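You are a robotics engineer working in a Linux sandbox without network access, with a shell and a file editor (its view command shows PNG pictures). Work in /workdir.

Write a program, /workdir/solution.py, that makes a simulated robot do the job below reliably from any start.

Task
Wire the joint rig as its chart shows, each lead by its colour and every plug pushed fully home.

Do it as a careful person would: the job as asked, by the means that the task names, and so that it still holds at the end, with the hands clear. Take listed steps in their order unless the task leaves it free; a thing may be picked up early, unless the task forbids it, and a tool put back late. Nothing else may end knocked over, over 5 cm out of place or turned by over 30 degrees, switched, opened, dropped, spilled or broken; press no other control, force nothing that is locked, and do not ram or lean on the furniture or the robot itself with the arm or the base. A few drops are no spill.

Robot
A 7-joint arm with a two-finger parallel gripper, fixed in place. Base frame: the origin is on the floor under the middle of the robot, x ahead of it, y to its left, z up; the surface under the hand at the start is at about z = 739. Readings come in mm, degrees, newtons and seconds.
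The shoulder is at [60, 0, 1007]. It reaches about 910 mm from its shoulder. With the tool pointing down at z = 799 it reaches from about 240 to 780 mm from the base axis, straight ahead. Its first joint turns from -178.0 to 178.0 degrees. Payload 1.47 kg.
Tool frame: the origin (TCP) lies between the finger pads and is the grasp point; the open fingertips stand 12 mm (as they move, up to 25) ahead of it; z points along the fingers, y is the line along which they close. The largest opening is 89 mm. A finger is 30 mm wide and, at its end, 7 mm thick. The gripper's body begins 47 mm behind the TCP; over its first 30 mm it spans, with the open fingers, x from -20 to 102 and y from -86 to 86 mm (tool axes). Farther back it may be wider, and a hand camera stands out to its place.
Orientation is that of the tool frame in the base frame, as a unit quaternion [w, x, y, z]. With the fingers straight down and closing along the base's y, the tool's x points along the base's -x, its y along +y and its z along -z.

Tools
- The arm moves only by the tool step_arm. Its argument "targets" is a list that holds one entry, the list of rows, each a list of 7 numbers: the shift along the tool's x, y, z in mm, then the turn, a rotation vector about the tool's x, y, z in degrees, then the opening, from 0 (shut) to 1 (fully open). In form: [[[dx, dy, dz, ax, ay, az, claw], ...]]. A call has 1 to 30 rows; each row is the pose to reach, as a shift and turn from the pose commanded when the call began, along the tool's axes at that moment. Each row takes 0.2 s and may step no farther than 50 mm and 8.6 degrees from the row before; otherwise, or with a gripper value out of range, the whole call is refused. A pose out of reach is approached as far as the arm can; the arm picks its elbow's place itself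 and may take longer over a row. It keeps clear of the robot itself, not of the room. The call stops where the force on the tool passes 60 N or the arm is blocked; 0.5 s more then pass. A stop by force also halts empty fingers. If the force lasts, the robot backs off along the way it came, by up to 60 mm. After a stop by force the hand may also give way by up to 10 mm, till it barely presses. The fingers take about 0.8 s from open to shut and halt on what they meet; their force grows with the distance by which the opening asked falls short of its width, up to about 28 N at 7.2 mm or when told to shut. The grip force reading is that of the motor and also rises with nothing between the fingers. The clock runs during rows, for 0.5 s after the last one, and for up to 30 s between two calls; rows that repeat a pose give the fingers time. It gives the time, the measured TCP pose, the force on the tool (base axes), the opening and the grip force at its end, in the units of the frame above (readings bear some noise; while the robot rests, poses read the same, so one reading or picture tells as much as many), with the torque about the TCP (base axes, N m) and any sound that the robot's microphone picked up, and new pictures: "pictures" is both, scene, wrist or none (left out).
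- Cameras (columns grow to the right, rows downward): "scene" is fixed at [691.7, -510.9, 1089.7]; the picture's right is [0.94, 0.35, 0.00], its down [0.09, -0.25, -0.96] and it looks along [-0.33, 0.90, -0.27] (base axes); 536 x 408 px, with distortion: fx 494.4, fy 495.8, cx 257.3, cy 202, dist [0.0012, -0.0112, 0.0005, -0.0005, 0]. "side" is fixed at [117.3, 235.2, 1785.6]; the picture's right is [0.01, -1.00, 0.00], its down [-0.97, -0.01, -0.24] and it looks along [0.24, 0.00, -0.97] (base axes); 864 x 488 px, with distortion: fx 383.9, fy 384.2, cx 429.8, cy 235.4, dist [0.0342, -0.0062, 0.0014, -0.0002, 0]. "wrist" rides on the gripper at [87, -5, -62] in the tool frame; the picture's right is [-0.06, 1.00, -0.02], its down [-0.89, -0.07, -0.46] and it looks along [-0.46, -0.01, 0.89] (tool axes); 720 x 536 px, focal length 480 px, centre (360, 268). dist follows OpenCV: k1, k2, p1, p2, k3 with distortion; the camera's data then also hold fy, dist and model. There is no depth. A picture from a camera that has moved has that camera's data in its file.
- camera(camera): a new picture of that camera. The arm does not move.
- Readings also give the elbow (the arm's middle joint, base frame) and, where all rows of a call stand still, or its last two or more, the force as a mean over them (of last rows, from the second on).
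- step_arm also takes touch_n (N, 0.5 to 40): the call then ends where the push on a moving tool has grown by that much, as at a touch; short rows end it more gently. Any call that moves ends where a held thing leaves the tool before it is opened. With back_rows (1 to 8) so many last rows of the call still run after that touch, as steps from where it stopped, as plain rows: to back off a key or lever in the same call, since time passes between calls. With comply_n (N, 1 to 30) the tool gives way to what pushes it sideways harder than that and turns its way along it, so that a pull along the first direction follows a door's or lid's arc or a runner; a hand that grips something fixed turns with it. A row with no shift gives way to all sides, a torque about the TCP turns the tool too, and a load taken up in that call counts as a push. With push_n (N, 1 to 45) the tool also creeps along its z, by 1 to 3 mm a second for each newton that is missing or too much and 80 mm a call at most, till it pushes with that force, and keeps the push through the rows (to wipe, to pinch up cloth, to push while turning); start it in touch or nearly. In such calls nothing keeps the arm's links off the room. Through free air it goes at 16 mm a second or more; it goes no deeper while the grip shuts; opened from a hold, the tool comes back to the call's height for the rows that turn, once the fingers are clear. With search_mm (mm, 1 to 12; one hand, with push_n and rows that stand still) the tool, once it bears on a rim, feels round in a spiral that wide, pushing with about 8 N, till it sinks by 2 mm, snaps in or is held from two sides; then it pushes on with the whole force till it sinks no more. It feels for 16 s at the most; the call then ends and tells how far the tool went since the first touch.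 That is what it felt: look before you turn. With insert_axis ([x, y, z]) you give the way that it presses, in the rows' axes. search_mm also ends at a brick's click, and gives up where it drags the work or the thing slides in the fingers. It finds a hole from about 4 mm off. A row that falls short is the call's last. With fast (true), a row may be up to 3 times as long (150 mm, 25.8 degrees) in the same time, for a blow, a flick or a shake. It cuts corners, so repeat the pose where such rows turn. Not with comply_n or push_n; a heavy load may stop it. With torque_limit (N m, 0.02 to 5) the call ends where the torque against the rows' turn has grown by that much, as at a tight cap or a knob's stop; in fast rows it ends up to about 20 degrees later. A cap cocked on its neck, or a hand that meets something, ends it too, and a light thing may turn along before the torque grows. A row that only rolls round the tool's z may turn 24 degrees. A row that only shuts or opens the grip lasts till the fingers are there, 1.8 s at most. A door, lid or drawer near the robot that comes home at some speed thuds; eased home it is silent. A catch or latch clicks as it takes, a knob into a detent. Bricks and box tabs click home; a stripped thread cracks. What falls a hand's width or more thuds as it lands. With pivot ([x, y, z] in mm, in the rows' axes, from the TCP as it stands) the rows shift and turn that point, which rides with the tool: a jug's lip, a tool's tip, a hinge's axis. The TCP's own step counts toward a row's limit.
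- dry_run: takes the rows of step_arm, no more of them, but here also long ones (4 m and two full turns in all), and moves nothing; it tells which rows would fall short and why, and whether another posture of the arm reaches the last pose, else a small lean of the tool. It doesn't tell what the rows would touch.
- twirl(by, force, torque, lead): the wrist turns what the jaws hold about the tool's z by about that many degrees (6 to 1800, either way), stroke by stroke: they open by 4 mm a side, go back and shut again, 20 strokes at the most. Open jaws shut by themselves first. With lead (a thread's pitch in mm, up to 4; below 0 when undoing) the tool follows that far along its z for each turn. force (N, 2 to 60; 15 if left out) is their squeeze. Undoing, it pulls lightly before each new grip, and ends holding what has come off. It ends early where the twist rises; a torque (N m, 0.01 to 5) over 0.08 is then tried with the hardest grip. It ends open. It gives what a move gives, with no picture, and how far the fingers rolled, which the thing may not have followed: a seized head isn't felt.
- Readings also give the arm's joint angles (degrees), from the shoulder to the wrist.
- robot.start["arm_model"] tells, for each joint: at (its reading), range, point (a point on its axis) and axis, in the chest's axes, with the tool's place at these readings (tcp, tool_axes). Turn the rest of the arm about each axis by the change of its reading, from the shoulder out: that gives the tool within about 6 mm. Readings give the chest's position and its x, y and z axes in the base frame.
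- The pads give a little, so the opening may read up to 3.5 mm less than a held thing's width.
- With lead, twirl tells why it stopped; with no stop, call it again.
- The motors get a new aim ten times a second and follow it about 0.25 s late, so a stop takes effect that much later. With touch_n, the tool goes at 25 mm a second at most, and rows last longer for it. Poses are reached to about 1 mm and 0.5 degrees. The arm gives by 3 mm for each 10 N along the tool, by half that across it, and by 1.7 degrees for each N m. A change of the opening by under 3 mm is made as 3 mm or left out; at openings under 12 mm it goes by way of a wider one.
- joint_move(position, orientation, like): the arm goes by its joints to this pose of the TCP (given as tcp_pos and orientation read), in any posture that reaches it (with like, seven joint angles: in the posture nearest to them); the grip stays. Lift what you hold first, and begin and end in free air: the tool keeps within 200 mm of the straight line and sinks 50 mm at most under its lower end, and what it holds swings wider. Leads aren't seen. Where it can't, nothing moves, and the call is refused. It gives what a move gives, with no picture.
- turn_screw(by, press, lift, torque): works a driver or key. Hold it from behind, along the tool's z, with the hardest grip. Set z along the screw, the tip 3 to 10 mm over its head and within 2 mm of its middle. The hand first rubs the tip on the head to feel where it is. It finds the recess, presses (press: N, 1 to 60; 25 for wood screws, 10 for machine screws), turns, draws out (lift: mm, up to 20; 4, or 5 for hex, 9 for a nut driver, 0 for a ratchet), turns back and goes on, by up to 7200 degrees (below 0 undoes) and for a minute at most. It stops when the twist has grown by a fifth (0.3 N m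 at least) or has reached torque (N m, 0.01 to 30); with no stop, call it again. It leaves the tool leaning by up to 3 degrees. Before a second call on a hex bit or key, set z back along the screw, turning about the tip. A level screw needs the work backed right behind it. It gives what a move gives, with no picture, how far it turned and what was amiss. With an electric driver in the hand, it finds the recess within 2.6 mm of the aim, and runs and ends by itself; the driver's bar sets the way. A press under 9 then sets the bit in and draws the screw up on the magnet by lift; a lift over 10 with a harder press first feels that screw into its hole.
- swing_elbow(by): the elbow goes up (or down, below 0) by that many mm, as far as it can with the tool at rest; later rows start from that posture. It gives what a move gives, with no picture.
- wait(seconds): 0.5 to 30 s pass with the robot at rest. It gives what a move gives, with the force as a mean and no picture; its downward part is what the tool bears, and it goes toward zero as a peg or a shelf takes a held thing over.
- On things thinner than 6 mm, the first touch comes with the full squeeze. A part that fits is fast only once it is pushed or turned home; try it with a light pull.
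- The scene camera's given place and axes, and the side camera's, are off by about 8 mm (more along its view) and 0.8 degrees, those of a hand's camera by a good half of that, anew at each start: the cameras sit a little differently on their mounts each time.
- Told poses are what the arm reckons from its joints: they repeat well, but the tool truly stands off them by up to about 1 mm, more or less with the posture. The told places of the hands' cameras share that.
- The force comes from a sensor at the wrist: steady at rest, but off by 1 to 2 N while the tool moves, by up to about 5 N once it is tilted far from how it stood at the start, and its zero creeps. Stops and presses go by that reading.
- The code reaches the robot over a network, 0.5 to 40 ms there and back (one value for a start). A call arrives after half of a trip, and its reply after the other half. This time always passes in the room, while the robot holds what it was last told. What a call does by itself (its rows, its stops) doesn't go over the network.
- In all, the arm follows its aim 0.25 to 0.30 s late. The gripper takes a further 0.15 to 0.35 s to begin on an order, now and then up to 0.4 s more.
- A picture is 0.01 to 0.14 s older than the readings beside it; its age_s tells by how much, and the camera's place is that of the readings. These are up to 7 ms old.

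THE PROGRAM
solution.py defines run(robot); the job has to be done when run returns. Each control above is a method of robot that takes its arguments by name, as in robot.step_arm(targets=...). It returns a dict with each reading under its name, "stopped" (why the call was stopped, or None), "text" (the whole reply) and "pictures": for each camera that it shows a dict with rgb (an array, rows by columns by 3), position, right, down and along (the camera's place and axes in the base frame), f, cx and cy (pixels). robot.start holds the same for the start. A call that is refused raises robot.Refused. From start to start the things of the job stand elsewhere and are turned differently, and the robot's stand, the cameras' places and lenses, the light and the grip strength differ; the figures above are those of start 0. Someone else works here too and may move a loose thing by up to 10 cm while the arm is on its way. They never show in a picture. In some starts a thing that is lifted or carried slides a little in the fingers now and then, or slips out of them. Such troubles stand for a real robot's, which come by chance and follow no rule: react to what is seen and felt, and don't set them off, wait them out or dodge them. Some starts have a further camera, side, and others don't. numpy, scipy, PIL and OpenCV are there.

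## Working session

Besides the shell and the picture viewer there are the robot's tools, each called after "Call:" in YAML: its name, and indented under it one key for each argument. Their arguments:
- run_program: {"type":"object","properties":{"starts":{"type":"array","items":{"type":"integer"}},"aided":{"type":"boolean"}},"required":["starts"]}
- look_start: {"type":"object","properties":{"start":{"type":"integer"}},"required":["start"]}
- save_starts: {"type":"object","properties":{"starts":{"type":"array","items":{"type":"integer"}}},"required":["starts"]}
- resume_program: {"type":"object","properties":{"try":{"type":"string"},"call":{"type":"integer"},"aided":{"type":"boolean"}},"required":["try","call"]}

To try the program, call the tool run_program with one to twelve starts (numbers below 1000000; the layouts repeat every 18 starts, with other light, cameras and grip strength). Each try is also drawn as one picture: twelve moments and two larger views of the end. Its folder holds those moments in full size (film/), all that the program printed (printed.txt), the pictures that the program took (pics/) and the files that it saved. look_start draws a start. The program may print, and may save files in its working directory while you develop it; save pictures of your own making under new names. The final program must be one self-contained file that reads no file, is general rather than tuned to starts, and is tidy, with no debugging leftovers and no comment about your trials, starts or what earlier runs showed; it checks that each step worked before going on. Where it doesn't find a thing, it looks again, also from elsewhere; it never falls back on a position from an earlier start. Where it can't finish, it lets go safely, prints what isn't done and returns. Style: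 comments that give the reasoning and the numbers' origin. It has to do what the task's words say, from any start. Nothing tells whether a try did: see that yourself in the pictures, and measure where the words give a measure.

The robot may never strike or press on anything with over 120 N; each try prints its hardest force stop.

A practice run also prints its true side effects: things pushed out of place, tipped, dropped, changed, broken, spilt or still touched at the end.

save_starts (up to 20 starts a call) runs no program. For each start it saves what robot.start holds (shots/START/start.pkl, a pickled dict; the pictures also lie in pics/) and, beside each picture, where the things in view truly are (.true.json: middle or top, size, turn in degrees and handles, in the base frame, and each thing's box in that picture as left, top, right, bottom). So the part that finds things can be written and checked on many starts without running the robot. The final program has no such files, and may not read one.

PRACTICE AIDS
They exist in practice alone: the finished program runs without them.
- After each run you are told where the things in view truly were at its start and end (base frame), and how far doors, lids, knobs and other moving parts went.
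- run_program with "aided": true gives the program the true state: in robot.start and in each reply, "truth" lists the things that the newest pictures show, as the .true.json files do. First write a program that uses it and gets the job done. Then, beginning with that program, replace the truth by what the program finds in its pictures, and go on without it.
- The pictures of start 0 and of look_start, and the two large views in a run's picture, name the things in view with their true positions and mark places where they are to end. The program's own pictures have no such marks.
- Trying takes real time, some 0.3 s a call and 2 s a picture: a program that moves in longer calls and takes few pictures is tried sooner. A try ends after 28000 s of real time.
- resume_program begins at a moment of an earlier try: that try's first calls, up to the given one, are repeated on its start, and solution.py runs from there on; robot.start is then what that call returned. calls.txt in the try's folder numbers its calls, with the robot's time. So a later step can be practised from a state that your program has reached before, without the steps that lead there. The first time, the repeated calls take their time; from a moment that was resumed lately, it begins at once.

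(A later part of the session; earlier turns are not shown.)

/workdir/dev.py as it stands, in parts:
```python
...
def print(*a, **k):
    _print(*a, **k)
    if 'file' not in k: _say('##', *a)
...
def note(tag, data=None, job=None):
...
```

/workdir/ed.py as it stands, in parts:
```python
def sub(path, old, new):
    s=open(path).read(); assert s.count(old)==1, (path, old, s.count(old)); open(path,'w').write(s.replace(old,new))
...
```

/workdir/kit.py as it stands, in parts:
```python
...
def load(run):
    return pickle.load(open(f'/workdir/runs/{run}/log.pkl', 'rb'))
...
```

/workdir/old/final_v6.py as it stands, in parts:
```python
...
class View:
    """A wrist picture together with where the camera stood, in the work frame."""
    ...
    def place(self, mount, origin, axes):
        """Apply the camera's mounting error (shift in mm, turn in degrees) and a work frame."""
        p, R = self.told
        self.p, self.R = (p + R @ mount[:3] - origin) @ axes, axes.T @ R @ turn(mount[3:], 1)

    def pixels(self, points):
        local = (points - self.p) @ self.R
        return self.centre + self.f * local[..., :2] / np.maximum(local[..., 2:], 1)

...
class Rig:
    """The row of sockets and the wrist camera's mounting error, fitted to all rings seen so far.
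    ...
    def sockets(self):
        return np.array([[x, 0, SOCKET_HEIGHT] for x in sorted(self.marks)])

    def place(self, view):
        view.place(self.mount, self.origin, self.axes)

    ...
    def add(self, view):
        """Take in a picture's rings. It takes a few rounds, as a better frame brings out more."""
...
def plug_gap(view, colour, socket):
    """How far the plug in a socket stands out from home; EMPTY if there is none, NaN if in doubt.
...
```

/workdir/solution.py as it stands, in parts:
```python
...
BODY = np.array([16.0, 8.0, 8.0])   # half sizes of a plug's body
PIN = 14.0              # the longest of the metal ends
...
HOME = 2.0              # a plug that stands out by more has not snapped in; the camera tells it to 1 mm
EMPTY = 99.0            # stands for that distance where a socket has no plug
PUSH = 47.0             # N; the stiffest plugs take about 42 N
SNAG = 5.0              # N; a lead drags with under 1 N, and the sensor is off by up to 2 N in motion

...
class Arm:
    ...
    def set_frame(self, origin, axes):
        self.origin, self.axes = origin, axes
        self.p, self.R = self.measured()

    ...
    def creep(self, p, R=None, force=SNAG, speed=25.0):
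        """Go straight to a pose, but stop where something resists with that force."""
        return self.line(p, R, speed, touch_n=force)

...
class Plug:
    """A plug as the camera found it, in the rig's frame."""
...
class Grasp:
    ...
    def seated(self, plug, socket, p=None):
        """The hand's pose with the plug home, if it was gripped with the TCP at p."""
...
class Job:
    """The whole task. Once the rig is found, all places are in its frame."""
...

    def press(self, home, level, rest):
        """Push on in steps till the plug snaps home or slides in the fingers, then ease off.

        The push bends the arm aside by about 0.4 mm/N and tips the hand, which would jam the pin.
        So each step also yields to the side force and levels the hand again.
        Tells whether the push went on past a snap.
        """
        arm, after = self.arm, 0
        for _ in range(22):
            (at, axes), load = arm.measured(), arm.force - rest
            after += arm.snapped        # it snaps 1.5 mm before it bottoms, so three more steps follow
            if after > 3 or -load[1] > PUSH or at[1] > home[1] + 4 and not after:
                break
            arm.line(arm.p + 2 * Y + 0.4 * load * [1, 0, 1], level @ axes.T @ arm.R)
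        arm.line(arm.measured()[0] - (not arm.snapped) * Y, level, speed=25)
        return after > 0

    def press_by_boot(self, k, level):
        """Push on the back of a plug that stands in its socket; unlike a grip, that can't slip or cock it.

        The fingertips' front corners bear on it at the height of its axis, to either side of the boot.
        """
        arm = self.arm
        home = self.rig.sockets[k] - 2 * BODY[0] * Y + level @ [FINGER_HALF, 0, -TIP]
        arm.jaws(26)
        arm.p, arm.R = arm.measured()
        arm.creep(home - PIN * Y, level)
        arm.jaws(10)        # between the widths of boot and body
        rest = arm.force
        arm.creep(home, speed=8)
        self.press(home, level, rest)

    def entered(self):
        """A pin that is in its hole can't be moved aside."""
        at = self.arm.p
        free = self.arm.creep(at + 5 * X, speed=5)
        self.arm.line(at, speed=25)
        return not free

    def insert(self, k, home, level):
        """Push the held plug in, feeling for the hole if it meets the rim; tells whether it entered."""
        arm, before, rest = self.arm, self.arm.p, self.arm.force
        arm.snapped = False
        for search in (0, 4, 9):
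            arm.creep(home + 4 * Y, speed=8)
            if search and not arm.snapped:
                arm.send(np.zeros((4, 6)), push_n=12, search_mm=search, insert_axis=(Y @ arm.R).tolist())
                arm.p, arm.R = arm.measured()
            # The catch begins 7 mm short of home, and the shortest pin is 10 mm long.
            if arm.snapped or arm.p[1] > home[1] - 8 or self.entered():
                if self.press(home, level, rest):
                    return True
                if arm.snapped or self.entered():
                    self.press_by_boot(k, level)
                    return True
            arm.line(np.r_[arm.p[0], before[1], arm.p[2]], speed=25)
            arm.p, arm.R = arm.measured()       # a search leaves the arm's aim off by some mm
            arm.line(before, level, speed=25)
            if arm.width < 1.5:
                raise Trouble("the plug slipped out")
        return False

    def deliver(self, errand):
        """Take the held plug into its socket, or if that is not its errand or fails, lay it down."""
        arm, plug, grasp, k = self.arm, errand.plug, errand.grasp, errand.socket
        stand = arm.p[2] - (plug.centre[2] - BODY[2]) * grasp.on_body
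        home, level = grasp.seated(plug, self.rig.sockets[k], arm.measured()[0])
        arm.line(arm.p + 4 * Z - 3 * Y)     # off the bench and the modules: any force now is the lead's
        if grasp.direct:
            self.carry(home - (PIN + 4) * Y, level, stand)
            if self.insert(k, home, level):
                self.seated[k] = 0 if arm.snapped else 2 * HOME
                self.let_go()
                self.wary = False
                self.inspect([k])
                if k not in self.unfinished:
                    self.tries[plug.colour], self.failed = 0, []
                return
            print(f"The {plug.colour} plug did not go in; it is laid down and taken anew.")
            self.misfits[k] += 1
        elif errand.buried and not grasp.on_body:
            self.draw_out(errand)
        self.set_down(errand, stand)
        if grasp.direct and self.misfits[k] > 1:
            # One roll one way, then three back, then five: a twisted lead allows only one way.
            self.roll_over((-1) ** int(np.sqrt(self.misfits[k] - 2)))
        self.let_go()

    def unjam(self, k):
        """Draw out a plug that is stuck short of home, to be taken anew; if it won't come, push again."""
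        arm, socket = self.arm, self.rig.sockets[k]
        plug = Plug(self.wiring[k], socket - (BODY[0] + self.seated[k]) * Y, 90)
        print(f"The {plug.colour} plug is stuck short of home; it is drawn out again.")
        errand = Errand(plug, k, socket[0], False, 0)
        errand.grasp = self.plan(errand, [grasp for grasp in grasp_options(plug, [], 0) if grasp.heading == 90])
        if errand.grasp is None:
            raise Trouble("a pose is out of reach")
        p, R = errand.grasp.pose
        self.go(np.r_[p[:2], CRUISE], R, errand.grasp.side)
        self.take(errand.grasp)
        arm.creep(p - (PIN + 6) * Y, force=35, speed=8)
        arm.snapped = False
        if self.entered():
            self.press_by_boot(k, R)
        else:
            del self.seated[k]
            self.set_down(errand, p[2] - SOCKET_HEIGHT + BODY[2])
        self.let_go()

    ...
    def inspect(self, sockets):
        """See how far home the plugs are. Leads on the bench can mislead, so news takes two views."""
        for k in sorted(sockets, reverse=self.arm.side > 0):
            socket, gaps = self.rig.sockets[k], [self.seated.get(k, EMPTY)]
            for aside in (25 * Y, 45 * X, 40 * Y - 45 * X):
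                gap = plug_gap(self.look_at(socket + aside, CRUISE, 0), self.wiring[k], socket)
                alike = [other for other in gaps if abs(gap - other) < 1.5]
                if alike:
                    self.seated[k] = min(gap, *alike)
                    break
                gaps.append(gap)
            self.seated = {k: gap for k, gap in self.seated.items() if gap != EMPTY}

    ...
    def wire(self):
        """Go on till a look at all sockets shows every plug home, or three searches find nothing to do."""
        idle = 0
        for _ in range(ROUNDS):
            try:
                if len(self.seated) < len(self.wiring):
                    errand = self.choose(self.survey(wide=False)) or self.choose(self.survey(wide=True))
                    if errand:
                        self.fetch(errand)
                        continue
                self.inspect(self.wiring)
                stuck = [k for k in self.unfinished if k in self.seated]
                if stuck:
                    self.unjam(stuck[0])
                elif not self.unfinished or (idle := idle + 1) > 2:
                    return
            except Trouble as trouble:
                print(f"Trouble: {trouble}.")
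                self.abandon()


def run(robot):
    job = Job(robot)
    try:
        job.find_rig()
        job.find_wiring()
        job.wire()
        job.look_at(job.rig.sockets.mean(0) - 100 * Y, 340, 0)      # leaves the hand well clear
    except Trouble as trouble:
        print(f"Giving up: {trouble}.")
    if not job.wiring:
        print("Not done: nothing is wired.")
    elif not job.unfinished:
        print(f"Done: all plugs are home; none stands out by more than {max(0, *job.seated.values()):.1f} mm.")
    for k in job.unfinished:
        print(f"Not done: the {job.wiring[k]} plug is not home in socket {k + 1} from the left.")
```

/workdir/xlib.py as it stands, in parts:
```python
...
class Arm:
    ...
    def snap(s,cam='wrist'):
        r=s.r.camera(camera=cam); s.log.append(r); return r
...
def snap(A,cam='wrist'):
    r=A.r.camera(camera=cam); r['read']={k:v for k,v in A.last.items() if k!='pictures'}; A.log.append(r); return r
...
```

```bash
cd /workdir && cat > endgaps.py <<'EOF'
"""endgaps.py RUN... : each socket's gap, as the median over the last pictures that show it well"""
import json, glob, sys, cv2, numpy as np, pickle, importlib.util
from multiprocessing import Pool
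spec=importlib.util.spec_from_file_location('S','old/final_v6.py'); S=importlib.util.module_from_spec(spec); sys.modules['S']=S; spec.loader.exec_module(S)
W={0:'black',1:'yellow',2:'black',3:'yellow',5:'blue',6:'blue',7:'orange',8:'orange',9:'green',10:'green'}
def view(f):
    d=json.load(open(f[:-3]+'json')); d['rgb']=cv2.imread(f)[...,::-1].copy(); return S.View(d)
def work(run):
    fs=sorted(glob.glob(f'{run}/pics/*_wrist.png'),key=lambda f:int(f.split('/')[-1].split('_')[0])); rig=S.Rig()
    for f in fs[1:14]: rig.add(view(f))
    pickle.dump((rig.mount,rig.origin,rig.axes,rig.marks),open(f'v/rig_{run.split("/")[-1]}.pkl','wb'))
    g={k:[] for k in W}
    for f in fs[-13:-1]:
        v=view(f); rig.place(v)
        for j in W:
            if v.p[2]<300 and abs(v.p[0]-rig.sockets[j,0])<115 and (np.abs(v.pixels(rig.sockets[j])-v.centre)<[300,200]).all():
                x=S.plug_gap(v,W[j],rig.sockets[j])
                if abs(x)<20: g[j].append(x)
    L=[l.split() for l in open(run+'/calls.txt') if l[0].isdigit()]
    return run,len(rig.marks),g
if __name__=='__main__':
    A=[]
    for run,n,g in Pool(2).map(work,sys.argv[1:]):
        print(run[-6:],n,*['%5.2f'%np.median(v) for v in g.values()]); A+=[x-np.median(v) for v in g.values() for x in v if len(v)>2]
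    print('spread',np.percentile(A,(1,10,50,90,99)))
EOF
python3 endgaps.py runs/030_* runs/033_*; sed -n '36,75p' runs/033_start244266/calls.txt | awk '{d=$2-p; p=$2; printf "%s:%.1f%s ", $1, d, ($4=="joint_move"?"J":"")}'; echo; cat ed.py; cat final.sh mk.sh; ls src
```

```text
120017 12 -0.12 -0.12 -0.38 -0.25 -0.25 -0.25  0.00  0.00 -0.62 -0.50
120972 12   nan -0.38 -0.25 -0.12 -0.25 -0.50  0.00 -0.25 -1.00 -1.00
121927 12 -0.12 -0.25 -0.12 -0.12 -0.50 -0.38 -0.12 -0.12 -0.50 -1.25
122882 12  0.00  1.25  0.00 -0.25 -0.50 -0.50 -0.25  0.25 -1.00 -1.00
123837 12  0.12  0.50  0.00  0.00 -0.12 -0.25  0.25  0.12 -0.88 -0.25
124793 12  0.00 -0.25  0.00 -0.25 -0.25  0.00 -0.25  0.50 -0.62 -0.75
240012 12  0.12  0.00  0.25  0.00  0.00 -0.25  0.25  0.25 -0.12  0.00
241075 12 -0.50  1.00  0.25 -0.25 -0.50 -0.25 -0.25 -0.25 -0.88 -1.00
242139 12 -0.50  0.00 -0.12  0.00 -0.25 -0.25  0.00 -0.12 -0.88 -0.75
243202 12 -0.38 -0.25 -0.25  0.00  0.00  0.00  0.25  0.38 -0.38  0.00
244266 12 -0.25  1.25 -0.25  0.75 -0.12 -0.25  0.00  0.00 -0.75 -0.50
245330 12 -0.25 -0.38 -0.25 -0.25 -0.62 -0.50  0.00 -0.12 -0.75 -1.00
spread [-0.5  -0.25  0.    0.25  0.5 ]
36:61.0 37:1.4J 38:0.7 39:7.1J 40:1.9J 41:2.4J 42:1.4 43:1.9J 44:1.5 45:0.8 46:3.4 47:3.5 48:1.2 49:1.0 50:1.9 51:5.6 52:2.3 53:2.1 54:1.8 55:0.9 56:1.2 57:1.0 58:2.3 59:11.6 60:1.0 61:1.0 62:0.9 63:1.2 64:1.1 65:1.8 66:1.5 67:5.4 68:1.4J 69:1.4 70:1.3J 71:0.7 72:2.0J 73:0.7 74:1.6J 75:0.7 
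def sub(path, old, new):
    s=open(path).read(); assert s.count(old)==1, (path, old, s.count(old)); open(path,'w').write(s.replace(old,new))
def between(path, a, b, new):
    s=open(path).read(); i=s.index(a); j=s.index(b,i) if b else len(s); open(path,'w').write(s[:i]+new+s[j:])
A,B,C,D,E,F,J=('src/a_head.py','src/b_arm.py','src/c_view.py','src/d_chart.py','src/e_plugs.py','src/f_grasp.py','src/z_job.py')
cd /workdir && cat src/[a-z]_*.py | grep -v '# dev$' | cat -s | python3 -c "
import re,sys
s=sys.stdin.read().rstrip()+'\n'
s=re.sub(r'\n+(?=(@dataclass|@cache\n|def |class ))', lambda m: m.group(0) if m.group(0)=='\n' and s[:m.start()].rsplit('\n',1)[-1].startswith('@') else '\n\n\n', s)
open('solution.py','w').write(s)" && (cd /tmp && python3 -c "
import sys; sys.path.insert(0,'/workdir'); import solution") && echo built final && wc -l solution.py
cd /workdir && cat src/[a-z]_*.py dev.py > solution.py && (cd /tmp && python3 -c "
import sys; sys.path.insert(0,'/workdir'); import solution") && echo built
a_head.py
b_arm.py
c_view.py
d_chart.py
e_plugs.py
f_grasp.py
z_job.py/workdir/old/final_v6.py:668: RuntimeWarning: divide by zero encountered in divide
  balanced = patch / np.percentile(patch, 60, axis=(0, 1))
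/workdir/old/final_v6.py:668: RuntimeWarning: invalid value encountered in divide
  balanced = patch / np.percentile(patch, 60, axis=(0, 1))
numpy/_core/_methods.py:235: RuntimeWarning: invalid value encountered in subtract
  return um.subtract(
/workdir/old/final_v6.py:668: RuntimeWarning: divide by zero encountered in divide
  balanced = patch / np.percentile(patch, 60, axis=(0, 1))
/workdir/old/final_v6.py:668: RuntimeWarning: invalid value encountered in divide
  balanced = patch / np.percentile(patch, 60, axis=(0, 1))
numpy/_core/_methods.py:235: RuntimeWarning: invalid value encountered in subtract
  return um.subtract(
numpy/_core/fromnumeric.py:3860: RuntimeWarning: Mean of empty slice.
  return _methods._mean(a, axis=axis, dtype=dtype,
numpy/_core/_methods.py:144: RuntimeWarning: invalid value encountered in scalar divide
  ret = ret.dtype.type(ret / rcount)
```

```bash
cd /workdir && cat > t40.py <<'EOF'
"""force and depth on the steps after each snap, in the logged runs"""
from kit import *
import glob
for d in sorted(glob.glob('runs/02[6-9]_*')):
    if not os.path.exists(d+'/log.pkl'): continue
    log=[e for e in load(d[5:])[1:] if e[0]!='note']
    for i,(name,kw,r) in enumerate(log):
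        if 'snap' in str(r.get('heard')) and ('search_mm' in kw or 'touch_n' in kw):
            p0=np.array(r['tcp_pos'])
            print(d[5:],i+1,'search' if 'search_mm' in kw else 'creep',*['%.1f/%.0f'%(np.linalg.norm((np.array(e[2]['tcp_pos'])-p0)[:2]),np.linalg.norm(e[2]['contact_force'][:2])) for e in log[i:i+5]])
EOF
python3 t40.py
```

```text
027_start24020 57 search 0.0/0 0.6/5 0.5/9 0.6/11 0.7/1
027_start27355 176 search 0.0/1 1.3/6 1.1/10 1.1/11 1.1/0
028_start31340 216 search 0.0/1 0.3/9 0.3/10 0.4/13 0.4/1
028_start32674 483 search 0.0/1 0.3/6 0.3/10 0.1/13 0.1/1
028_start33344 245 search 0.0/1 0.6/7 0.6/11 0.9/12 0.7/1
029_start40759 56 search 0.0/1 0.5/4 0.6/9 0.6/14 0.6/3
029_start40759 271 search 0.0/2 0.6/7 0.7/11 0.8/15 0.7/4
029_start42237 58 search 0.0/1 0.3/4 0.2/9 0.5/11 0.4/0
029_start42976 60 search 0.0/1 0.3/6 0.6/10 0.4/15 0.4/3
029_start42976 135 search 0.0/2 0.4/7 0.3/10 0.4/13 0.4/1
029_start42976 346 search 0.0/2 0.5/6 0.7/11 0.7/16 0.6/1
```

```bash
cd /workdir && cp -r src old/src_v6 && grep -n "HOME\|unjam\|# dev" src/z_job.py src/a_head.py src/e_plugs.py src/f_grasp.py && sed -n '/^class Job/,/def rise/p' src/z_job.py
```

```text
src/z_job.py:30:        return [k for k in self.wiring if self.seated.get(k, EMPTY) > HOME]
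src/z_job.py:42:            note('say', 'hooked %s %s' % (arm.p.round(), (arm.force - rest).round(1)))  # dev
src/z_job.py:130:                note('rig', (rig.mount, rig.origin, rig.axes, rig.marks), self)  # dev
src/z_job.py:143:                note('chart')  # dev
src/z_job.py:177:        note('survey', list(loose), self)  # dev
src/z_job.py:331:            note('hover', errand, self)  # dev
src/z_job.py:356:        note('short', (p, R), self)  # dev
src/z_job.py:380:        note('took', grasp, self)  # dev
src/z_job.py:412:        note('say', '  drawn out %s' % (self.arm.p - out).round())  # dev
src/z_job.py:442:                note('say', '  set down %s h%d' % ((p - self.rig.sockets[0] * X).round(), heading))  # dev
src/z_job.py:461:        note('say', '  rolled %d %s %s' % (way, (arm.p - pose(58, 3)[0]).round(1), turn_between(arm.R, pose(58, 3)[1]).round()))  # dev
src/z_job.py:480:        note('press', (_, home), self)  # dev
src/z_job.py:504:        note('say', '  entered %s' % (not free))  # dev
src/z_job.py:513:            note('say', '  touch %.1f' % (arm.p - home)[1])  # dev
src/z_job.py:517:                note('press', (-search, home), self)  # dev
src/z_job.py:541:                self.seated[k] = 0 if arm.snapped else 2 * HOME
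src/z_job.py:558:    def unjam(self, k):
src/z_job.py:600:                note('gap', (k, gap), self)  # dev
src/z_job.py:610:        note('choice', errand, self)  # dev
src/z_job.py:638:                    self.unjam(stuck[0])
src/z_job.py:661:    note('end', None, job)  # dev
src/a_head.py:51:HOME = 2.0              # a plug that stands out by more has not snapped in; the camera tells it to 1 mm
class Job:
    """The whole task. Once the rig is found, all places are in its frame."""

    def __init__(self, robot):
        self.arm, self.rig = Arm(robot), Rig()
        self.wiring = {}            # socket index -> colour
        self.seated = {}            # socket index -> how far its plug stands out from home
        self.tries = Counter()      # per colour, since one of its plugs last went in
        self.parked = Counter()     # per socket, how often its plug was put out of the way
        self.misfits = Counter()    # per socket, how often its plug would not enter
        self.overview = []          # the sights of the last survey
        self.failed = []            # the grasps that did not work out
        self.pull = SNAG            # the drag at which a carry is given up
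        self.wary = False           # a cable may hang on the hand

    @property
    def unfinished(self):
        return [k for k in self.wiring if self.seated.get(k, EMPTY) > HOME]

    # Moving and looking

    def rise(self):
```

```bash
cd /workdir && python3 - <<'EOF'
from ed import *
sub(A,"HOME = 2.0              # a plug that stands out by more has not snapped in; the camera tells it to 1 mm\n",
"HOME = 0.75             # a plug that stands out by more is not home; the camera tells it to 0.5 mm\n"
"LATCH = 2.0             # one that stands out by more than this has not even snapped in\n")
sub(A,"PUSH = 47.0             # N; the stiffest plugs take about 42 N\n",
"FEEL = 12.0             # N; the push while feeling for a hole, a little over the search's own 8 N\n"
"PUSH = 47.0             # N; the stiffest plugs take about 42 N\n")
sub(J,"        self.overview = []          # the sights of the last survey\n",
"        self.reseated = Counter()   # per socket, how often its plug was found standing out\n"
"        self.overview = []          # the sights of the last survey\n")
sub(J,'''    def press(self, home, level, rest):
        """Push on in steps till the plug snaps home or slides in the fingers, then ease off.
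''','''    def press(self, home, level, rest, firm):
        """Push on in steps till the plug bottoms or slides in the fingers, then ease off.
''')
sub(J,"        Tells whether the push went on past a snap.\n","        Tells whether the push went on past a snap and up to the force `firm`.\n")
sub(J,'''            after += arm.snapped        # it snaps 1.5 mm before it bottoms, so three more steps follow
            if after > 3 or -load[1] > PUSH or at[1] > home[1] + 4 and not after:
''','''            after += arm.snapped        # it snaps 1.5 mm before it bottoms, so three steps or more follow
            bottomed = after > 3 and -load[1] > firm
            if bottomed or -load[1] > PUSH or at[1] > home[1] + 4 + LATCH * arm.snapped:
''')
sub(J,"        return after > 0\n","        return bottomed\n")
sub(J,"        arm.creep(home, speed=8)\n        self.press(home, level, rest)\n","        arm.creep(home, speed=8)\n        self.press(home, level, rest, PUSH)\n")
sub(J,"push_n=12,","push_n=FEEL,")
sub(J,"                if self.press(home, level, rest):\n",
"                # A search ends with no push left, and may have snapped the plug in without bottoming it.\n"
"                if self.press(home, level, rest, 2 * FEEL):\n")
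sub(J,"0 if arm.snapped else 2 * HOME","0 if arm.snapped else 2 * LATCH")
sub(J,"                if k not in self.unfinished:\n","                if self.seated.get(k, EMPTY) <= LATCH:\n")
sub(J,'''    def unjam(self, k):
        """Draw out a plug that is stuck short of home, to be taken anew; if it won't come, push again."""
        arm, socket = self.arm, self.rig.sockets[k]
        plug = Plug(self.wiring[k], socket - (BODY[0] + self.seated[k]) * Y, 90)
        print(f"The {plug.colour} plug is stuck short of home; it is drawn out again.")
''','''    def reseat(self, k):
        """Push again on a plug that stands out; one stuck short of its snap is drawn out, if it will come."""
        arm, socket, gap = self.arm, self.rig.sockets[k], self.seated[k]
        plug = Plug(self.wiring[k], socket - (BODY[0] + gap) * Y, 90)
        print(f"The {plug.colour} plug stands out by {gap:.1f} mm; it is seated again.")
        self.reseated[k] += 1
''')
sub(J,'''        arm.creep(p - (PIN + 6) * Y, force=35, speed=8)
        arm.snapped = False
        if self.entered():
''','''        if gap > LATCH:
            arm.creep(p - (PIN + 6) * Y, force=35, speed=8)
        arm.snapped = False
        if gap <= LATCH or self.entered():
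''')
sub(J,'''                alike = [other for other in gaps if abs(gap - other) < 1.5]
                if alike:
                    self.seated[k] = min(gap, *alike)
''','''                if any(abs(gap - other) < 1.5 for other in gaps):
                    self.seated[k] = max(gap, 0)
''')
sub(J,'''                stuck = [k for k in self.unfinished if k in self.seated]
                if stuck:
                    self.unjam(stuck[0])
''','''                # A plug that has snapped in and had two more full pushes will go no deeper.
                proud = [k for k, gap in self.seated.items() if gap > (HOME if self.reseated[k] < 2 else LATCH)]
                if proud:
                    self.reseat(min(proud, key=lambda k: self.reseated[k]))
''')
sub(J,"{max(0, *job.seated.values()):.1f}","{max(job.seated.values()):.2f}")
EOF
sh final.sh && diff old/final_v6.py solution.py; awk 'length>120' solution.py; cp solution.py old/final_v7.py
cat > mkend.py <<'EOF'
"""mkend.py RUN: a build that resumes at the end of a wired try, with its rig"""
import pickle,sys,os
m,o,a,marks=pickle.load(open(f'v/rig_{sys.argv[1]}.pkl','rb'))
os.system('sh mk.sh')
open('solution.py','a').write(f'''
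def _run(robot):
    robot.start['pictures'] = robot.camera(camera='wrist')['pictures']
    job = Job(robot); arm, rig = job.arm, job.rig
    rig.mount, rig.origin, rig.axes, rig.marks = np.array({m.tolist()}), np.array({o.tolist()}), np.array({a.tolist()}), {[float(x) for x in marks]}
    arm.set_frame(rig.origin, rig.axes)
    job.wiring = {{0:'black',1:'yellow',2:'black',3:'yellow',5:'blue',6:'blue',7:'orange',8:'orange',9:'green',10:'green'}}
    job.seated = {{k: 0 for k in job.wiring}}
    job.wire(); note('end', None, job)
''')
EOF
python3 mkend.py 033_start241075
```

```text
built final
1458 solution.py
51c51,52
< HOME = 2.0              # a plug that stands out by more has not snapped in; the camera tells it to 1 mm
---
> HOME = 0.75             # a plug that stands out by more is not home; the camera tells it to 0.5 mm
> LATCH = 2.0             # one that stands out by more than this has not even snapped in
52a54
> FEEL = 12.0             # N; the push while feeling for a hole, a little over the search's own 8 N
829a832
>         self.reseated = Counter()   # per socket, how often its plug was found standing out
1263,1264c1266,1267
<     def press(self, home, level, rest):
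<         """Push on in steps till the plug snaps home or slides in the fingers, then ease off.
---
>     def press(self, home, level, rest, firm):
>         """Push on in steps till the plug bottoms or slides in the fingers, then ease off.
1268c1271
<         Tells whether the push went on past a snap.
---
>         Tells whether the push went on past a snap and up to the force `firm`.
1273,1274c1276,1278
<             after += arm.snapped        # it snaps 1.5 mm before it bottoms, so three more steps follow
<             if after > 3 or -load[1] > PUSH or at[1] > home[1] + 4 and not after:
---
>             after += arm.snapped        # it snaps 1.5 mm before it bottoms, so three steps or more follow
>             bottomed = after > 3 and -load[1] > firm
>             if bottomed or -load[1] > PUSH or at[1] > home[1] + 4 + LATCH * arm.snapped:
1278c1282
<         return after > 0
---
>         return bottomed
1293c1297
<         self.press(home, level, rest)
---
>         self.press(home, level, rest, PUSH)
1309c1313
<                 arm.send(np.zeros((4, 6)), push_n=12, search_mm=search, insert_axis=(Y @ arm.R).tolist())
---
>                 arm.send(np.zeros((4, 6)), push_n=FEEL, search_mm=search, insert_axis=(Y @ arm.R).tolist())
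1313c1317,1318
<                 if self.press(home, level, rest):
---
>                 # A search ends with no push left, and may have snapped the plug in without bottoming it.
>                 if self.press(home, level, rest, 2 * FEEL):
1334c1339
<                 self.seated[k] = 0 if arm.snapped else 2 * HOME
---
>                 self.seated[k] = 0 if arm.snapped else 2 * LATCH
1338c1343
<                 if k not in self.unfinished:
---
>                 if self.seated.get(k, EMPTY) <= LATCH:
1351,1355c1356,1361
<     def unjam(self, k):
<         """Draw out a plug that is stuck short of home, to be taken anew; if it won't come, push again."""
<         arm, socket = self.arm, self.rig.sockets[k]
<         plug = Plug(self.wiring[k], socket - (BODY[0] + self.seated[k]) * Y, 90)
<         print(f"The {plug.colour} plug is stuck short of home; it is drawn out again.")
---
>     def reseat(self, k):
>         """Push again on a plug that stands out; one stuck short of its snap is drawn out, if it will come."""
>         arm, socket, gap = self.arm, self.rig.sockets[k], self.seated[k]
>         plug = Plug(self.wiring[k], socket - (BODY[0] + gap) * Y, 90)
>         print(f"The {plug.colour} plug stands out by {gap:.1f} mm; it is seated again.")
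>         self.reseated[k] += 1
1363c1369,1370
<         arm.creep(p - (PIN + 6) * Y, force=35, speed=8)
---
>         if gap > LATCH:
>             arm.creep(p - (PIN + 6) * Y, force=35, speed=8)
1365c1372
<         if self.entered():
---
>         if gap <= LATCH or self.entered():
1393,1395c1400,1401
<                 alike = [other for other in gaps if abs(gap - other) < 1.5]
<                 if alike:
<                     self.seated[k] = min(gap, *alike)
---
>                 if any(abs(gap - other) < 1.5 for other in gaps):
>                     self.seated[k] = max(gap, 0)
1427,1429c1433,1436
<                 stuck = [k for k in self.unfinished if k in self.seated]
<                 if stuck:
<                     self.unjam(stuck[0])
---
>                 # A plug that has snapped in and had two more full pushes will go no deeper.
>                 proud = [k for k, gap in self.seated.items() if gap > (HOME if self.reseated[k] < 2 else LATCH)]
>                 if proud:
>                     self.reseat(min(proud, key=lambda k: self.reseated[k]))
1449c1456
<         print(f"Done: all plugs are home; none stands out by more than {max(0, *job.seated.values()):.1f} mm.")
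---
>         print(f"Done: all plugs are home; none stands out by more than {max(job.seated.values()):.2f} mm.")
built
```

Call:
resume_program:
  try: "runs/033_start241075"
  call: 546

```text
start 241075: the program ran to its end; ended at 1124 s after 74 calls; force stops 0; side effects: none; picture: runs/035_start241075/film.png
truly, at the start (base frame, mm): black lead middle [58.0, 601.0, 748.0]; black plug middle [172.0, 665.0, 753.0], turned -71.0 degrees; black plug middle [177.0, 586.0, 753.0], turned -77.0 degrees; yellow lead middle [224.0, 425.0, 750.0]; yellow plug middle [270.0, 544.0, 753.0], turned -40.0 degrees; yellow plug middle [335.0, 493.0, 753.0], turned -41.0 degrees; blue lead middle [272.0, 366.0, 752.0]; blue plug middle [367.0, 426.0, 754.0], turned -94.0 degrees; blue plug middle [407.0, 369.0, 753.0], turned -73.0 degrees; orange lead middle [476.0, -2.0, 748.0]; orange plug middle [571.0, 97.0, 753.0], turned -60.0 degrees; orange plug middle [605.0, -11.0, 753.0], turned -71.0 degrees; green lead middle [475.0, 198.0, 748.0]; green plug middle [489.0, 334.0, 753.0], turned -22.0 degrees; green plug middle [575.0, 276.0, 753.0], turned -28.0 degrees
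truly, at the end (base frame, mm): black lead middle [215.0, 618.0, 818.0]; black plug middle [235.0, 722.0, 785.0], turned -51.0 degrees; black plug middle [348.0, 580.0, 785.0], turned -50.0 degrees; yellow lead middle [283.0, 500.0, 767.0]; yellow plug middle [299.0, 646.0, 785.0], turned -51.0 degrees; yellow plug middle [383.0, 541.0, 785.0], turned -50.0 degrees; blue lead middle [365.0, 391.0, 767.0]; blue plug middle [447.0, 460.0, 785.0], turned -52.0 degrees; blue plug middle [497.0, 397.0, 785.0], turned -52.0 degrees; orange lead middle [463.0, 250.0, 766.0]; orange plug middle [531.0, 355.0, 785.0], turned -51.0 degrees; orange plug middle [582.0, 292.0, 785.0], turned -51.0 degrees; green lead middle [547.0, 145.0, 766.0]; green plug middle [616.0, 250.0, 785.0], turned -51.0 degrees; green plug middle [666.0, 187.0, 785.0], turned -51.0 degrees
The yellow plug stands out by 1.0 mm; it is seated again.
END gaps 0:0.0 1:0.0 2:0.2 3:0.0 5:0.0 6:0.0 7:0.0 8:0.0 9:0.0 10:0.0
real 140 s, cpu 1 s, calls 74
```

```bash
cd /workdir && python3 mkend.py 033_start244266 && sed -i 's/    job.seated = {k: 0 for k in job.wiring}/    globals()["ROUNDS"] = 1/' solution.py && tail -3 solution.py | cut -c1-150
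```

```text
built
    job.wiring = {0:'black',1:'yellow',2:'black',3:'yellow',5:'blue',6:'blue',7:'orange',8:'orange',9:'green',10:'green'}
    globals()["ROUNDS"] = 1
    job.wire(); note('end', None, job)
```

Call:
resume_program:
  try: "runs/033_start244266"
  call: 30

```text
start 244266: the program ran to its end; ended at 148 s after 45 calls; force stops 0; side effects: none; picture: runs/036_start244266/film.png
truly, at the start (base frame, mm): black lead middle [444.0, 474.0, 746.0]; black plug middle [550.0, 406.0, 751.0], turned -129.0 degrees; black plug middle [482.0, 355.0, 751.0], turned -158.0 degrees; yellow lead middle [472.0, 218.0, 748.0]; yellow plug middle [540.0, 346.0, 751.0], turned -42.0 degrees; yellow plug middle [596.0, 233.0, 751.0], turned -54.0 degrees; blue lead middle [375.0, 179.0, 748.0]; blue plug middle [412.0, 300.0, 751.0], turned -32.0 degrees; blue plug middle [502.0, 234.0, 751.0], turned -56.0 degrees; orange lead middle [519.0, -186.0, 746.0]; orange plug middle [640.0, -132.0, 751.0], turned -102.0 degrees; orange plug middle [636.0, -236.0, 751.0], turned -75.0 degrees; green lead middle [483.0, 134.0, 749.0]; green plug middle [615.0, 205.0, 751.0], turned -83.0 degrees; green plug middle [581.0, 30.0, 751.0], turned -116.0 degrees
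truly, at the end (base frame, mm): black lead middle [463.0, 514.0, 755.0]; black plug middle [614.0, 540.0, 783.0], turned -85.0 degrees; black plug middle [483.0, 368.0, 751.0], turned -163.0 degrees; yellow lead middle [472.0, 218.0, 748.0]; yellow plug middle [540.0, 346.0, 751.0], turned -42.0 degrees; yellow plug middle [596.0, 233.0, 751.0], turned -54.0 degrees; blue lead middle [375.0, 179.0, 748.0]; blue plug middle [412.0, 300.0, 751.0], turned -32.0 degrees; blue plug middle [502.0, 234.0, 751.0], turned -56.0 degrees; orange lead middle [519.0, -186.0, 746.0]; orange plug middle [640.0, -132.0, 751.0], turned -102.0 degrees; orange plug middle [636.0, -236.0, 751.0], turned -75.0 degrees; green lead middle [483.0, 134.0, 749.0]; green plug middle [615.0, 205.0, 751.0], turned -83.0 degrees; green plug middle [581.0, 30.0, 751.0], turned -116.0 degrees
END gaps 0:0.0
real 122 s, cpu 6 s, calls 45
```

```bash
cd /workdir && cat runs/036_start244266/trace.txt | tail -20; sh final.sh; md5sum solution.py old/final_v7.py
```

```text
   9    66s survey 10 of 10 log 11
   9    66s choice black (125.4 -88.4 8.0) h46 p-0 s1.72 c0.00 -> 0   total0.3 body38 h46 t16 o27 f1 side-1 cost0.3 direct
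  16    83s   hover black (125.2 -89.3 8.0) h46 p-0 s1.75 c0.00 body38 h46 t16 o27 f1 side-1 cost0.3 direct
  19    90s   took w16.0 dz0.0
  24   103s   touch -9.2
  26   105s   entered False
  29   109s   touch -9.1
  30   126s   press -4 (1.8 -1.2 0.7) F (0.4 -0.4 0.1) snap w16.0 stopped
  38   134s   press 8 (0.3 -0.4 0.6) F (3.2 -26.3 1.5) None w16.0 
  45   148s gap 0 -0.5
  45   148s ## END gaps 0:0.0
  45   148s ## real 122 s, cpu 6 s, calls 45
built final
1458 solution.py
4e832e87d3edb76cd1da4a1d310213eb  solution.py
4e832e87d3edb76cd1da4a1d310213eb  old/final_v7.py
```

Call:
run_program:
  starts: [360002,361805,363607,365409,367210,369016]

```text
start 360002: the program ran to its end; ended at 1303 s after 843 calls; force stops 0; side effects: none; picture: runs/037_start360002/film.png
truly, at the start (base frame, mm): black lead middle [98.0, 561.0, 741.0]; black plug middle [100.0, 681.0, 743.0], turned -22.0 degrees; black plug middle [174.0, 667.0, 743.0], turned -20.0 degrees; yellow lead middle [121.0, 528.0, 738.0]; yellow plug middle [235.0, 594.0, 743.0], turned -80.0 degrees; yellow plug middle [246.0, 511.0, 743.0], turned -75.0 degrees; blue lead middle [208.0, 371.0, 738.0]; blue plug middle [318.0, 425.0, 743.0], turned -93.0 degrees; blue plug middle [339.0, 332.0, 743.0], turned -88.0 degrees; orange lead middle [466.0, 67.0, 738.0]; orange plug middle [540.0, 186.0, 743.0], turned -48.0 degrees; orange plug middle [585.0, 93.0, 743.0], turned -46.0 degrees; green lead middle [381.0, 208.0, 738.0]; green plug middle [418.0, 357.0, 743.0], turned -23.0 degrees; green plug middle [477.0, 253.0, 743.0], turned -18.0 degrees
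truly, at the end (base frame, mm): black lead middle [134.0, 589.0, 756.0]; black plug middle [158.0, 730.0, 775.0], turned -49.0 degrees; black plug middle [278.0, 593.0, 775.0], turned -49.0 degrees; yellow lead middle [183.0, 527.0, 755.0]; yellow plug middle [226.0, 656.0, 775.0], turned -49.0 degrees; yellow plug middle [314.0, 556.0, 775.0], turned -49.0 degrees; blue lead middle [321.0, 366.0, 755.0]; blue plug middle [382.0, 477.0, 775.0], turned -49.0 degrees; blue plug middle [435.0, 417.0, 774.0], turned -49.0 degrees; orange lead middle [405.0, 271.0, 755.0]; orange plug middle [471.0, 377.0, 774.0], turned -49.0 degrees; orange plug middle [524.0, 316.0, 775.0], turned -48.0 degrees; green lead middle [494.0, 169.0, 755.0]; green plug middle [560.0, 275.0, 775.0], turned -49.0 degrees; green plug middle [613.0, 214.0, 774.0], turned -49.0 degrees
Done: all plugs are home; none stands out by more than 0.25 mm.

start 361805: the program ran to its end; ended at 838 s after 497 calls; force stops 0; side effects: none; picture: runs/037_start361805/film.png
truly, at the start (base frame, mm): black lead middle [193.0, 493.0, 738.0]; black plug middle [163.0, 621.0, 741.0], turned -5.0 degrees; black plug middle [269.0, 600.0, 741.0], turned -15.0 degrees; yellow lead middle [268.0, 419.0, 738.0]; yellow plug middle [330.0, 548.0, 741.0], turned -23.0 degrees; yellow plug middle [359.0, 470.0, 741.0], turned -22.0 degrees; blue lead middle [286.0, 444.0, 736.0]; blue plug middle [387.0, 523.0, 741.0], turned -71.0 degrees; blue plug middle [414.0, 443.0, 741.0], turned -71.0 degrees; orange lead middle [462.0, 139.0, 736.0]; orange plug middle [435.0, 287.0, 741.0], turned -9.0 degrees; orange plug middle [607.0, 183.0, 741.0], turned -57.0 degrees; green lead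 middle [561.0, 238.0, 736.0]; green plug middle [626.0, 340.0, 741.0], turned -50.0 degrees; green plug middle [650.0, 316.0, 741.0], turned -20.0 degrees
truly, at the end (base frame, mm): black lead middle [195.0, 600.0, 754.0]; black plug middle [202.0, 744.0, 773.0], turned -43.0 degrees; black plug middle [337.0, 622.0, 773.0], turned -42.0 degrees; yellow lead middle [241.0, 554.0, 754.0]; yellow plug middle [278.0, 678.0, 773.0], turned -42.0 degrees; yellow plug middle [377.0, 588.0, 773.0], turned -42.0 degrees; blue lead middle [404.0, 401.0, 753.0]; blue plug middle [453.0, 518.0, 773.0], turned -43.0 degrees; blue plug middle [513.0, 464.0, 773.0], turned -42.0 degrees; orange lead middle [503.0, 312.0, 753.0]; orange plug middle [553.0, 427.0, 773.0], turned -42.0 degrees; orange plug middle [613.0, 373.0, 773.0], turned -42.0 degrees; green lead middle [597.0, 226.0, 753.0]; green plug middle [653.0, 336.0, 773.0], turned -42.0 degrees; green plug middle [712.0, 282.0, 773.0], turned -42.0 degrees
Done: all plugs are home; none stands out by more than 0.25 mm.

start 363607: the program ran to its end; ended at 1088 s after 594 calls; force stops 0; side effects: none; picture: runs/037_start363607/film.png
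truly, at the start (base frame, mm): black lead middle [48.0, 574.0, 740.0]; black plug middle [15.0, 704.0, 745.0], turned 6.0 degrees; black plug middle [156.0, 663.0, 745.0], turned -40.0 degrees; yellow lead middle [72.0, 463.0, 741.0]; yellow plug middle [177.0, 547.0, 745.0], turned -67.0 degrees; yellow plug middle [194.0, 469.0, 745.0], turned -64.0 degrees; blue lead middle [165.0, 455.0, 740.0]; blue plug middle [243.0, 557.0, 745.0], turned -57.0 degrees; blue plug middle [289.0, 487.0, 745.0], turned -57.0 degrees; orange lead middle [494.0, 124.0, 740.0]; orange plug middle [485.0, 248.0, 745.0], turned -10.0 degrees; orange plug middle [528.0, 239.0, 745.0], turned 1.0 degrees; green lead middle [410.0, 255.0, 740.0]; green plug middle [425.0, 376.0, 745.0], turned -19.0 degrees; green plug middle [536.0, 326.0, 745.0], turned -47.0 degrees
truly, at the end (base frame, mm): black lead middle [73.0, 631.0, 756.0]; black plug middle [81.0, 775.0, 777.0], turned -43.0 degrees; black plug middle [213.0, 650.0, 777.0], turned -43.0 degrees; yellow lead middle [124.0, 575.0, 757.0]; yellow plug middle [155.0, 708.0, 777.0], turned -43.0 degrees; yellow plug middle [253.0, 616.0, 777.0], turned -43.0 degrees; blue lead middle [276.0, 429.0, 757.0]; blue plug middle [328.0, 544.0, 777.0], turned -43.0 degrees; blue plug middle [386.0, 489.0, 777.0], turned -43.0 degrees; orange lead middle [371.0, 340.0, 757.0]; orange plug middle [425.0, 452.0, 777.0], turned -43.0 degrees; orange plug middle [484.0, 397.0, 776.0], turned -43.0 degrees; green lead middle [464.0, 255.0, 757.0]; green plug middle [524.0, 359.0, 777.0], turned -43.0 degrees; green plug middle [583.0, 304.0, 777.0], turned -43.0 degrees
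Done: all plugs are home; none stands out by more than 0.25 mm.

start 365409: the program ran to its end; ended at 952 s after 544 calls; force stops 0; side effects: none; picture: runs/037_start365409/film.png
truly, at the start (base frame, mm): black lead middle [274.0, 448.0, 753.0]; black plug middle [340.0, 554.0, 758.0], turned -48.0 degrees; black plug middle [394.0, 492.0, 758.0], turned -59.0 degrees; yellow lead middle [405.0, 313.0, 753.0]; yellow plug middle [344.0, 429.0, 758.0], turned 14.0 degrees; yellow plug middle [450.0, 438.0, 758.0], turned -3.0 degrees; blue lead middle [370.0, 279.0, 755.0]; blue plug middle [473.0, 358.0, 758.0], turned -86.0 degrees; blue plug middle [501.0, 250.0, 758.0], turned -80.0 degrees; orange lead middle [613.0, -53.0, 753.0]; orange plug middle [579.0, 88.0, 758.0], turned -1.0 degrees; orange plug middle [742.0, 19.0, 758.0], turned -42.0 degrees; green lead middle [560.0, 202.0, 753.0]; green plug middle [607.0, 318.0, 758.0], turned -59.0 degrees; green plug middle [655.0, 275.0, 758.0], turned -49.0 degrees
truly, at the end (base frame, mm): black lead middle [283.0, 483.0, 770.0]; black plug middle [293.0, 626.0, 790.0], turned -43.0 degrees; black plug middle [426.0, 502.0, 790.0], turned -43.0 degrees; yellow lead middle [337.0, 428.0, 771.0]; yellow plug middle [368.0, 560.0, 790.0], turned -43.0 degrees; yellow plug middle [466.0, 469.0, 790.0], turned -43.0 degrees; blue lead middle [496.0, 278.0, 771.0]; blue plug middle [542.0, 397.0, 790.0], turned -43.0 degrees; blue plug middle [600.0, 343.0, 790.0], turned -43.0 degrees; orange lead middle [586.0, 194.0, 771.0]; orange plug middle [640.0, 306.0, 790.0], turned -43.0 degrees; orange plug middle [699.0, 251.0, 790.0], turned -43.0 degrees; green lead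 middle [711.0, 85.0, 771.0]; green plug middle [739.0, 214.0, 790.0], turned -43.0 degrees; green plug middle [798.0, 159.0, 790.0], turned -43.0 degrees
Done: all plugs are home; none stands out by more than 0.25 mm.

start 367210: the program ran to its end; ended at 1249 s after 776 calls; force stops 0; side effects: none; picture: runs/037_start367210/film.png
truly, at the start (base frame, mm): black lead middle [55.0, 615.0, 751.0]; black plug middle [36.0, 754.0, 755.0], turned -14.0 degrees; black plug middle [167.0, 693.0, 755.0], turned -32.0 degrees; yellow lead middle [271.0, 451.0, 751.0]; yellow plug middle [236.0, 579.0, 755.0], turned 20.0 degrees; yellow plug middle [340.0, 556.0, 755.0], turned -14.0 degrees; blue lead middle [302.0, 313.0, 751.0]; blue plug middle [326.0, 439.0, 755.0], turned -30.0 degrees; blue plug middle [399.0, 398.0, 755.0], turned -30.0 degrees; orange lead middle [509.0, 186.0, 751.0]; orange plug middle [620.0, 266.0, 755.0], turned -78.0 degrees; orange plug middle [635.0, 136.0, 755.0], turned -97.0 degrees; green lead middle [289.0, 215.0, 750.0]; green plug middle [399.0, 270.0, 755.0], turned -59.0 degrees; green plug middle [405.0, 232.0, 755.0], turned -64.0 degrees
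truly, at the end (base frame, mm): black lead middle [133.0, 612.0, 769.0]; black plug middle [140.0, 756.0, 787.0], turned -42.0 degrees; black plug middle [275.0, 634.0, 787.0], turned -42.0 degrees; yellow lead middle [183.0, 562.0, 767.0]; yellow plug middle [215.0, 691.0, 787.0], turned -42.0 degrees; yellow plug middle [315.0, 601.0, 787.0], turned -42.0 degrees; blue lead middle [340.0, 415.0, 768.0]; blue plug middle [391.0, 530.0, 787.0], turned -42.0 degrees; blue plug middle [450.0, 476.0, 787.0], turned -42.0 degrees; orange lead middle [445.0, 321.0, 767.0]; orange plug middle [490.0, 440.0, 787.0], turned -42.0 degrees; orange plug middle [550.0, 386.0, 787.0], turned -42.0 degrees; green lead middle [534.0, 241.0, 767.0]; green plug middle [590.0, 349.0, 787.0], turned -42.0 degrees; green plug middle [650.0, 295.0, 787.0], turned -42.0 degrees
Done: all plugs are home; none stands out by more than 0.00 mm.

start 369016: the program ran to its end; ended at 1029 s after 562 calls; force stops 0; side effects: none; picture: runs/037_start369016/film.png
truly, at the start (base frame, mm): black lead middle [59.0, 506.0, 742.0]; black plug middle [122.0, 638.0, 746.0], turned -53.0 degrees; black plug middle [191.0, 498.0, 746.0], turned -53.0 degrees; yellow lead middle [269.0, 334.0, 748.0]; yellow plug middle [291.0, 457.0, 746.0], turned -27.0 degrees; yellow plug middle [366.0, 419.0, 746.0], turned -27.0 degrees; blue lead middle [191.0, 311.0, 742.0]; blue plug middle [219.0, 429.0, 746.0], turned -31.0 degrees; blue plug middle [307.0, 387.0, 746.0], turned -45.0 degrees; orange lead middle [495.0, 15.0, 742.0]; orange plug middle [607.0, 77.0, 746.0], turned -82.0 degrees; orange plug middle [614.0, 20.0, 746.0], turned -64.0 degrees; green lead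 middle [388.0, 237.0, 742.0]; green plug middle [423.0, 367.0, 746.0], turned -36.0 degrees; green plug middle [484.0, 310.0, 746.0], turned -25.0 degrees
truly, at the end (base frame, mm): black lead middle [161.0, 510.0, 759.0]; black plug middle [179.0, 651.0, 778.0], turned -46.0 degrees; black plug middle [305.0, 520.0, 778.0], turned -46.0 degrees; yellow lead middle [209.0, 457.0, 764.0]; yellow plug middle [250.0, 581.0, 778.0], turned -46.0 degrees; yellow plug middle [343.0, 484.0, 778.0], turned -46.0 degrees; blue lead middle [423.0, 286.0, 762.0]; blue plug middle [414.0, 409.0, 778.0], turned -46.0 degrees; blue plug middle [470.0, 351.0, 778.0], turned -46.0 degrees; orange lead middle [451.0, 198.0, 759.0]; orange plug middle [507.0, 313.0, 778.0], turned -46.0 degrees; orange plug middle [563.0, 254.0, 778.0], turned -46.0 degrees; green lead middle [542.0, 104.0, 759.0]; green plug middle [601.0, 215.0, 778.0], turned -46.0 degrees; green plug middle [657.0, 157.0, 778.0], turned -46.0 degrees
Done: all plugs are home; none stands out by more than 0.25 mm.
```

```bash
cd /workdir && sed -i 's/<115 and/<170 and/' endgaps.py && python3 endgaps.py runs/037_* 2>/dev/null
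```

```text
360002 12  0.00 -0.12 -0.25 -0.25 -0.25  0.00  0.00  0.00 -0.50 -0.88
361805 12 -0.75  0.00  0.12  0.12 -0.12 -0.25  0.00  0.00 -0.50 -0.50
363607 12 -0.38 -0.12 -0.25 -0.12 -0.38 -0.38  0.00  0.25 -0.75 -1.00
365409 12  0.12  0.00  0.00  0.00 -0.25 -0.25  0.00  0.00 -0.50 -0.38
367210 12 -0.50 -0.25 -0.38 -0.25 -0.50 -0.50 -0.50 -0.75 -1.50 -1.00
369016 12  0.00 -0.25 -0.25  0.00 -0.25 -0.25  0.00  0.38 -0.50 -0.62
spread [-0.5   -0.25   0.     0.25   0.375]
```

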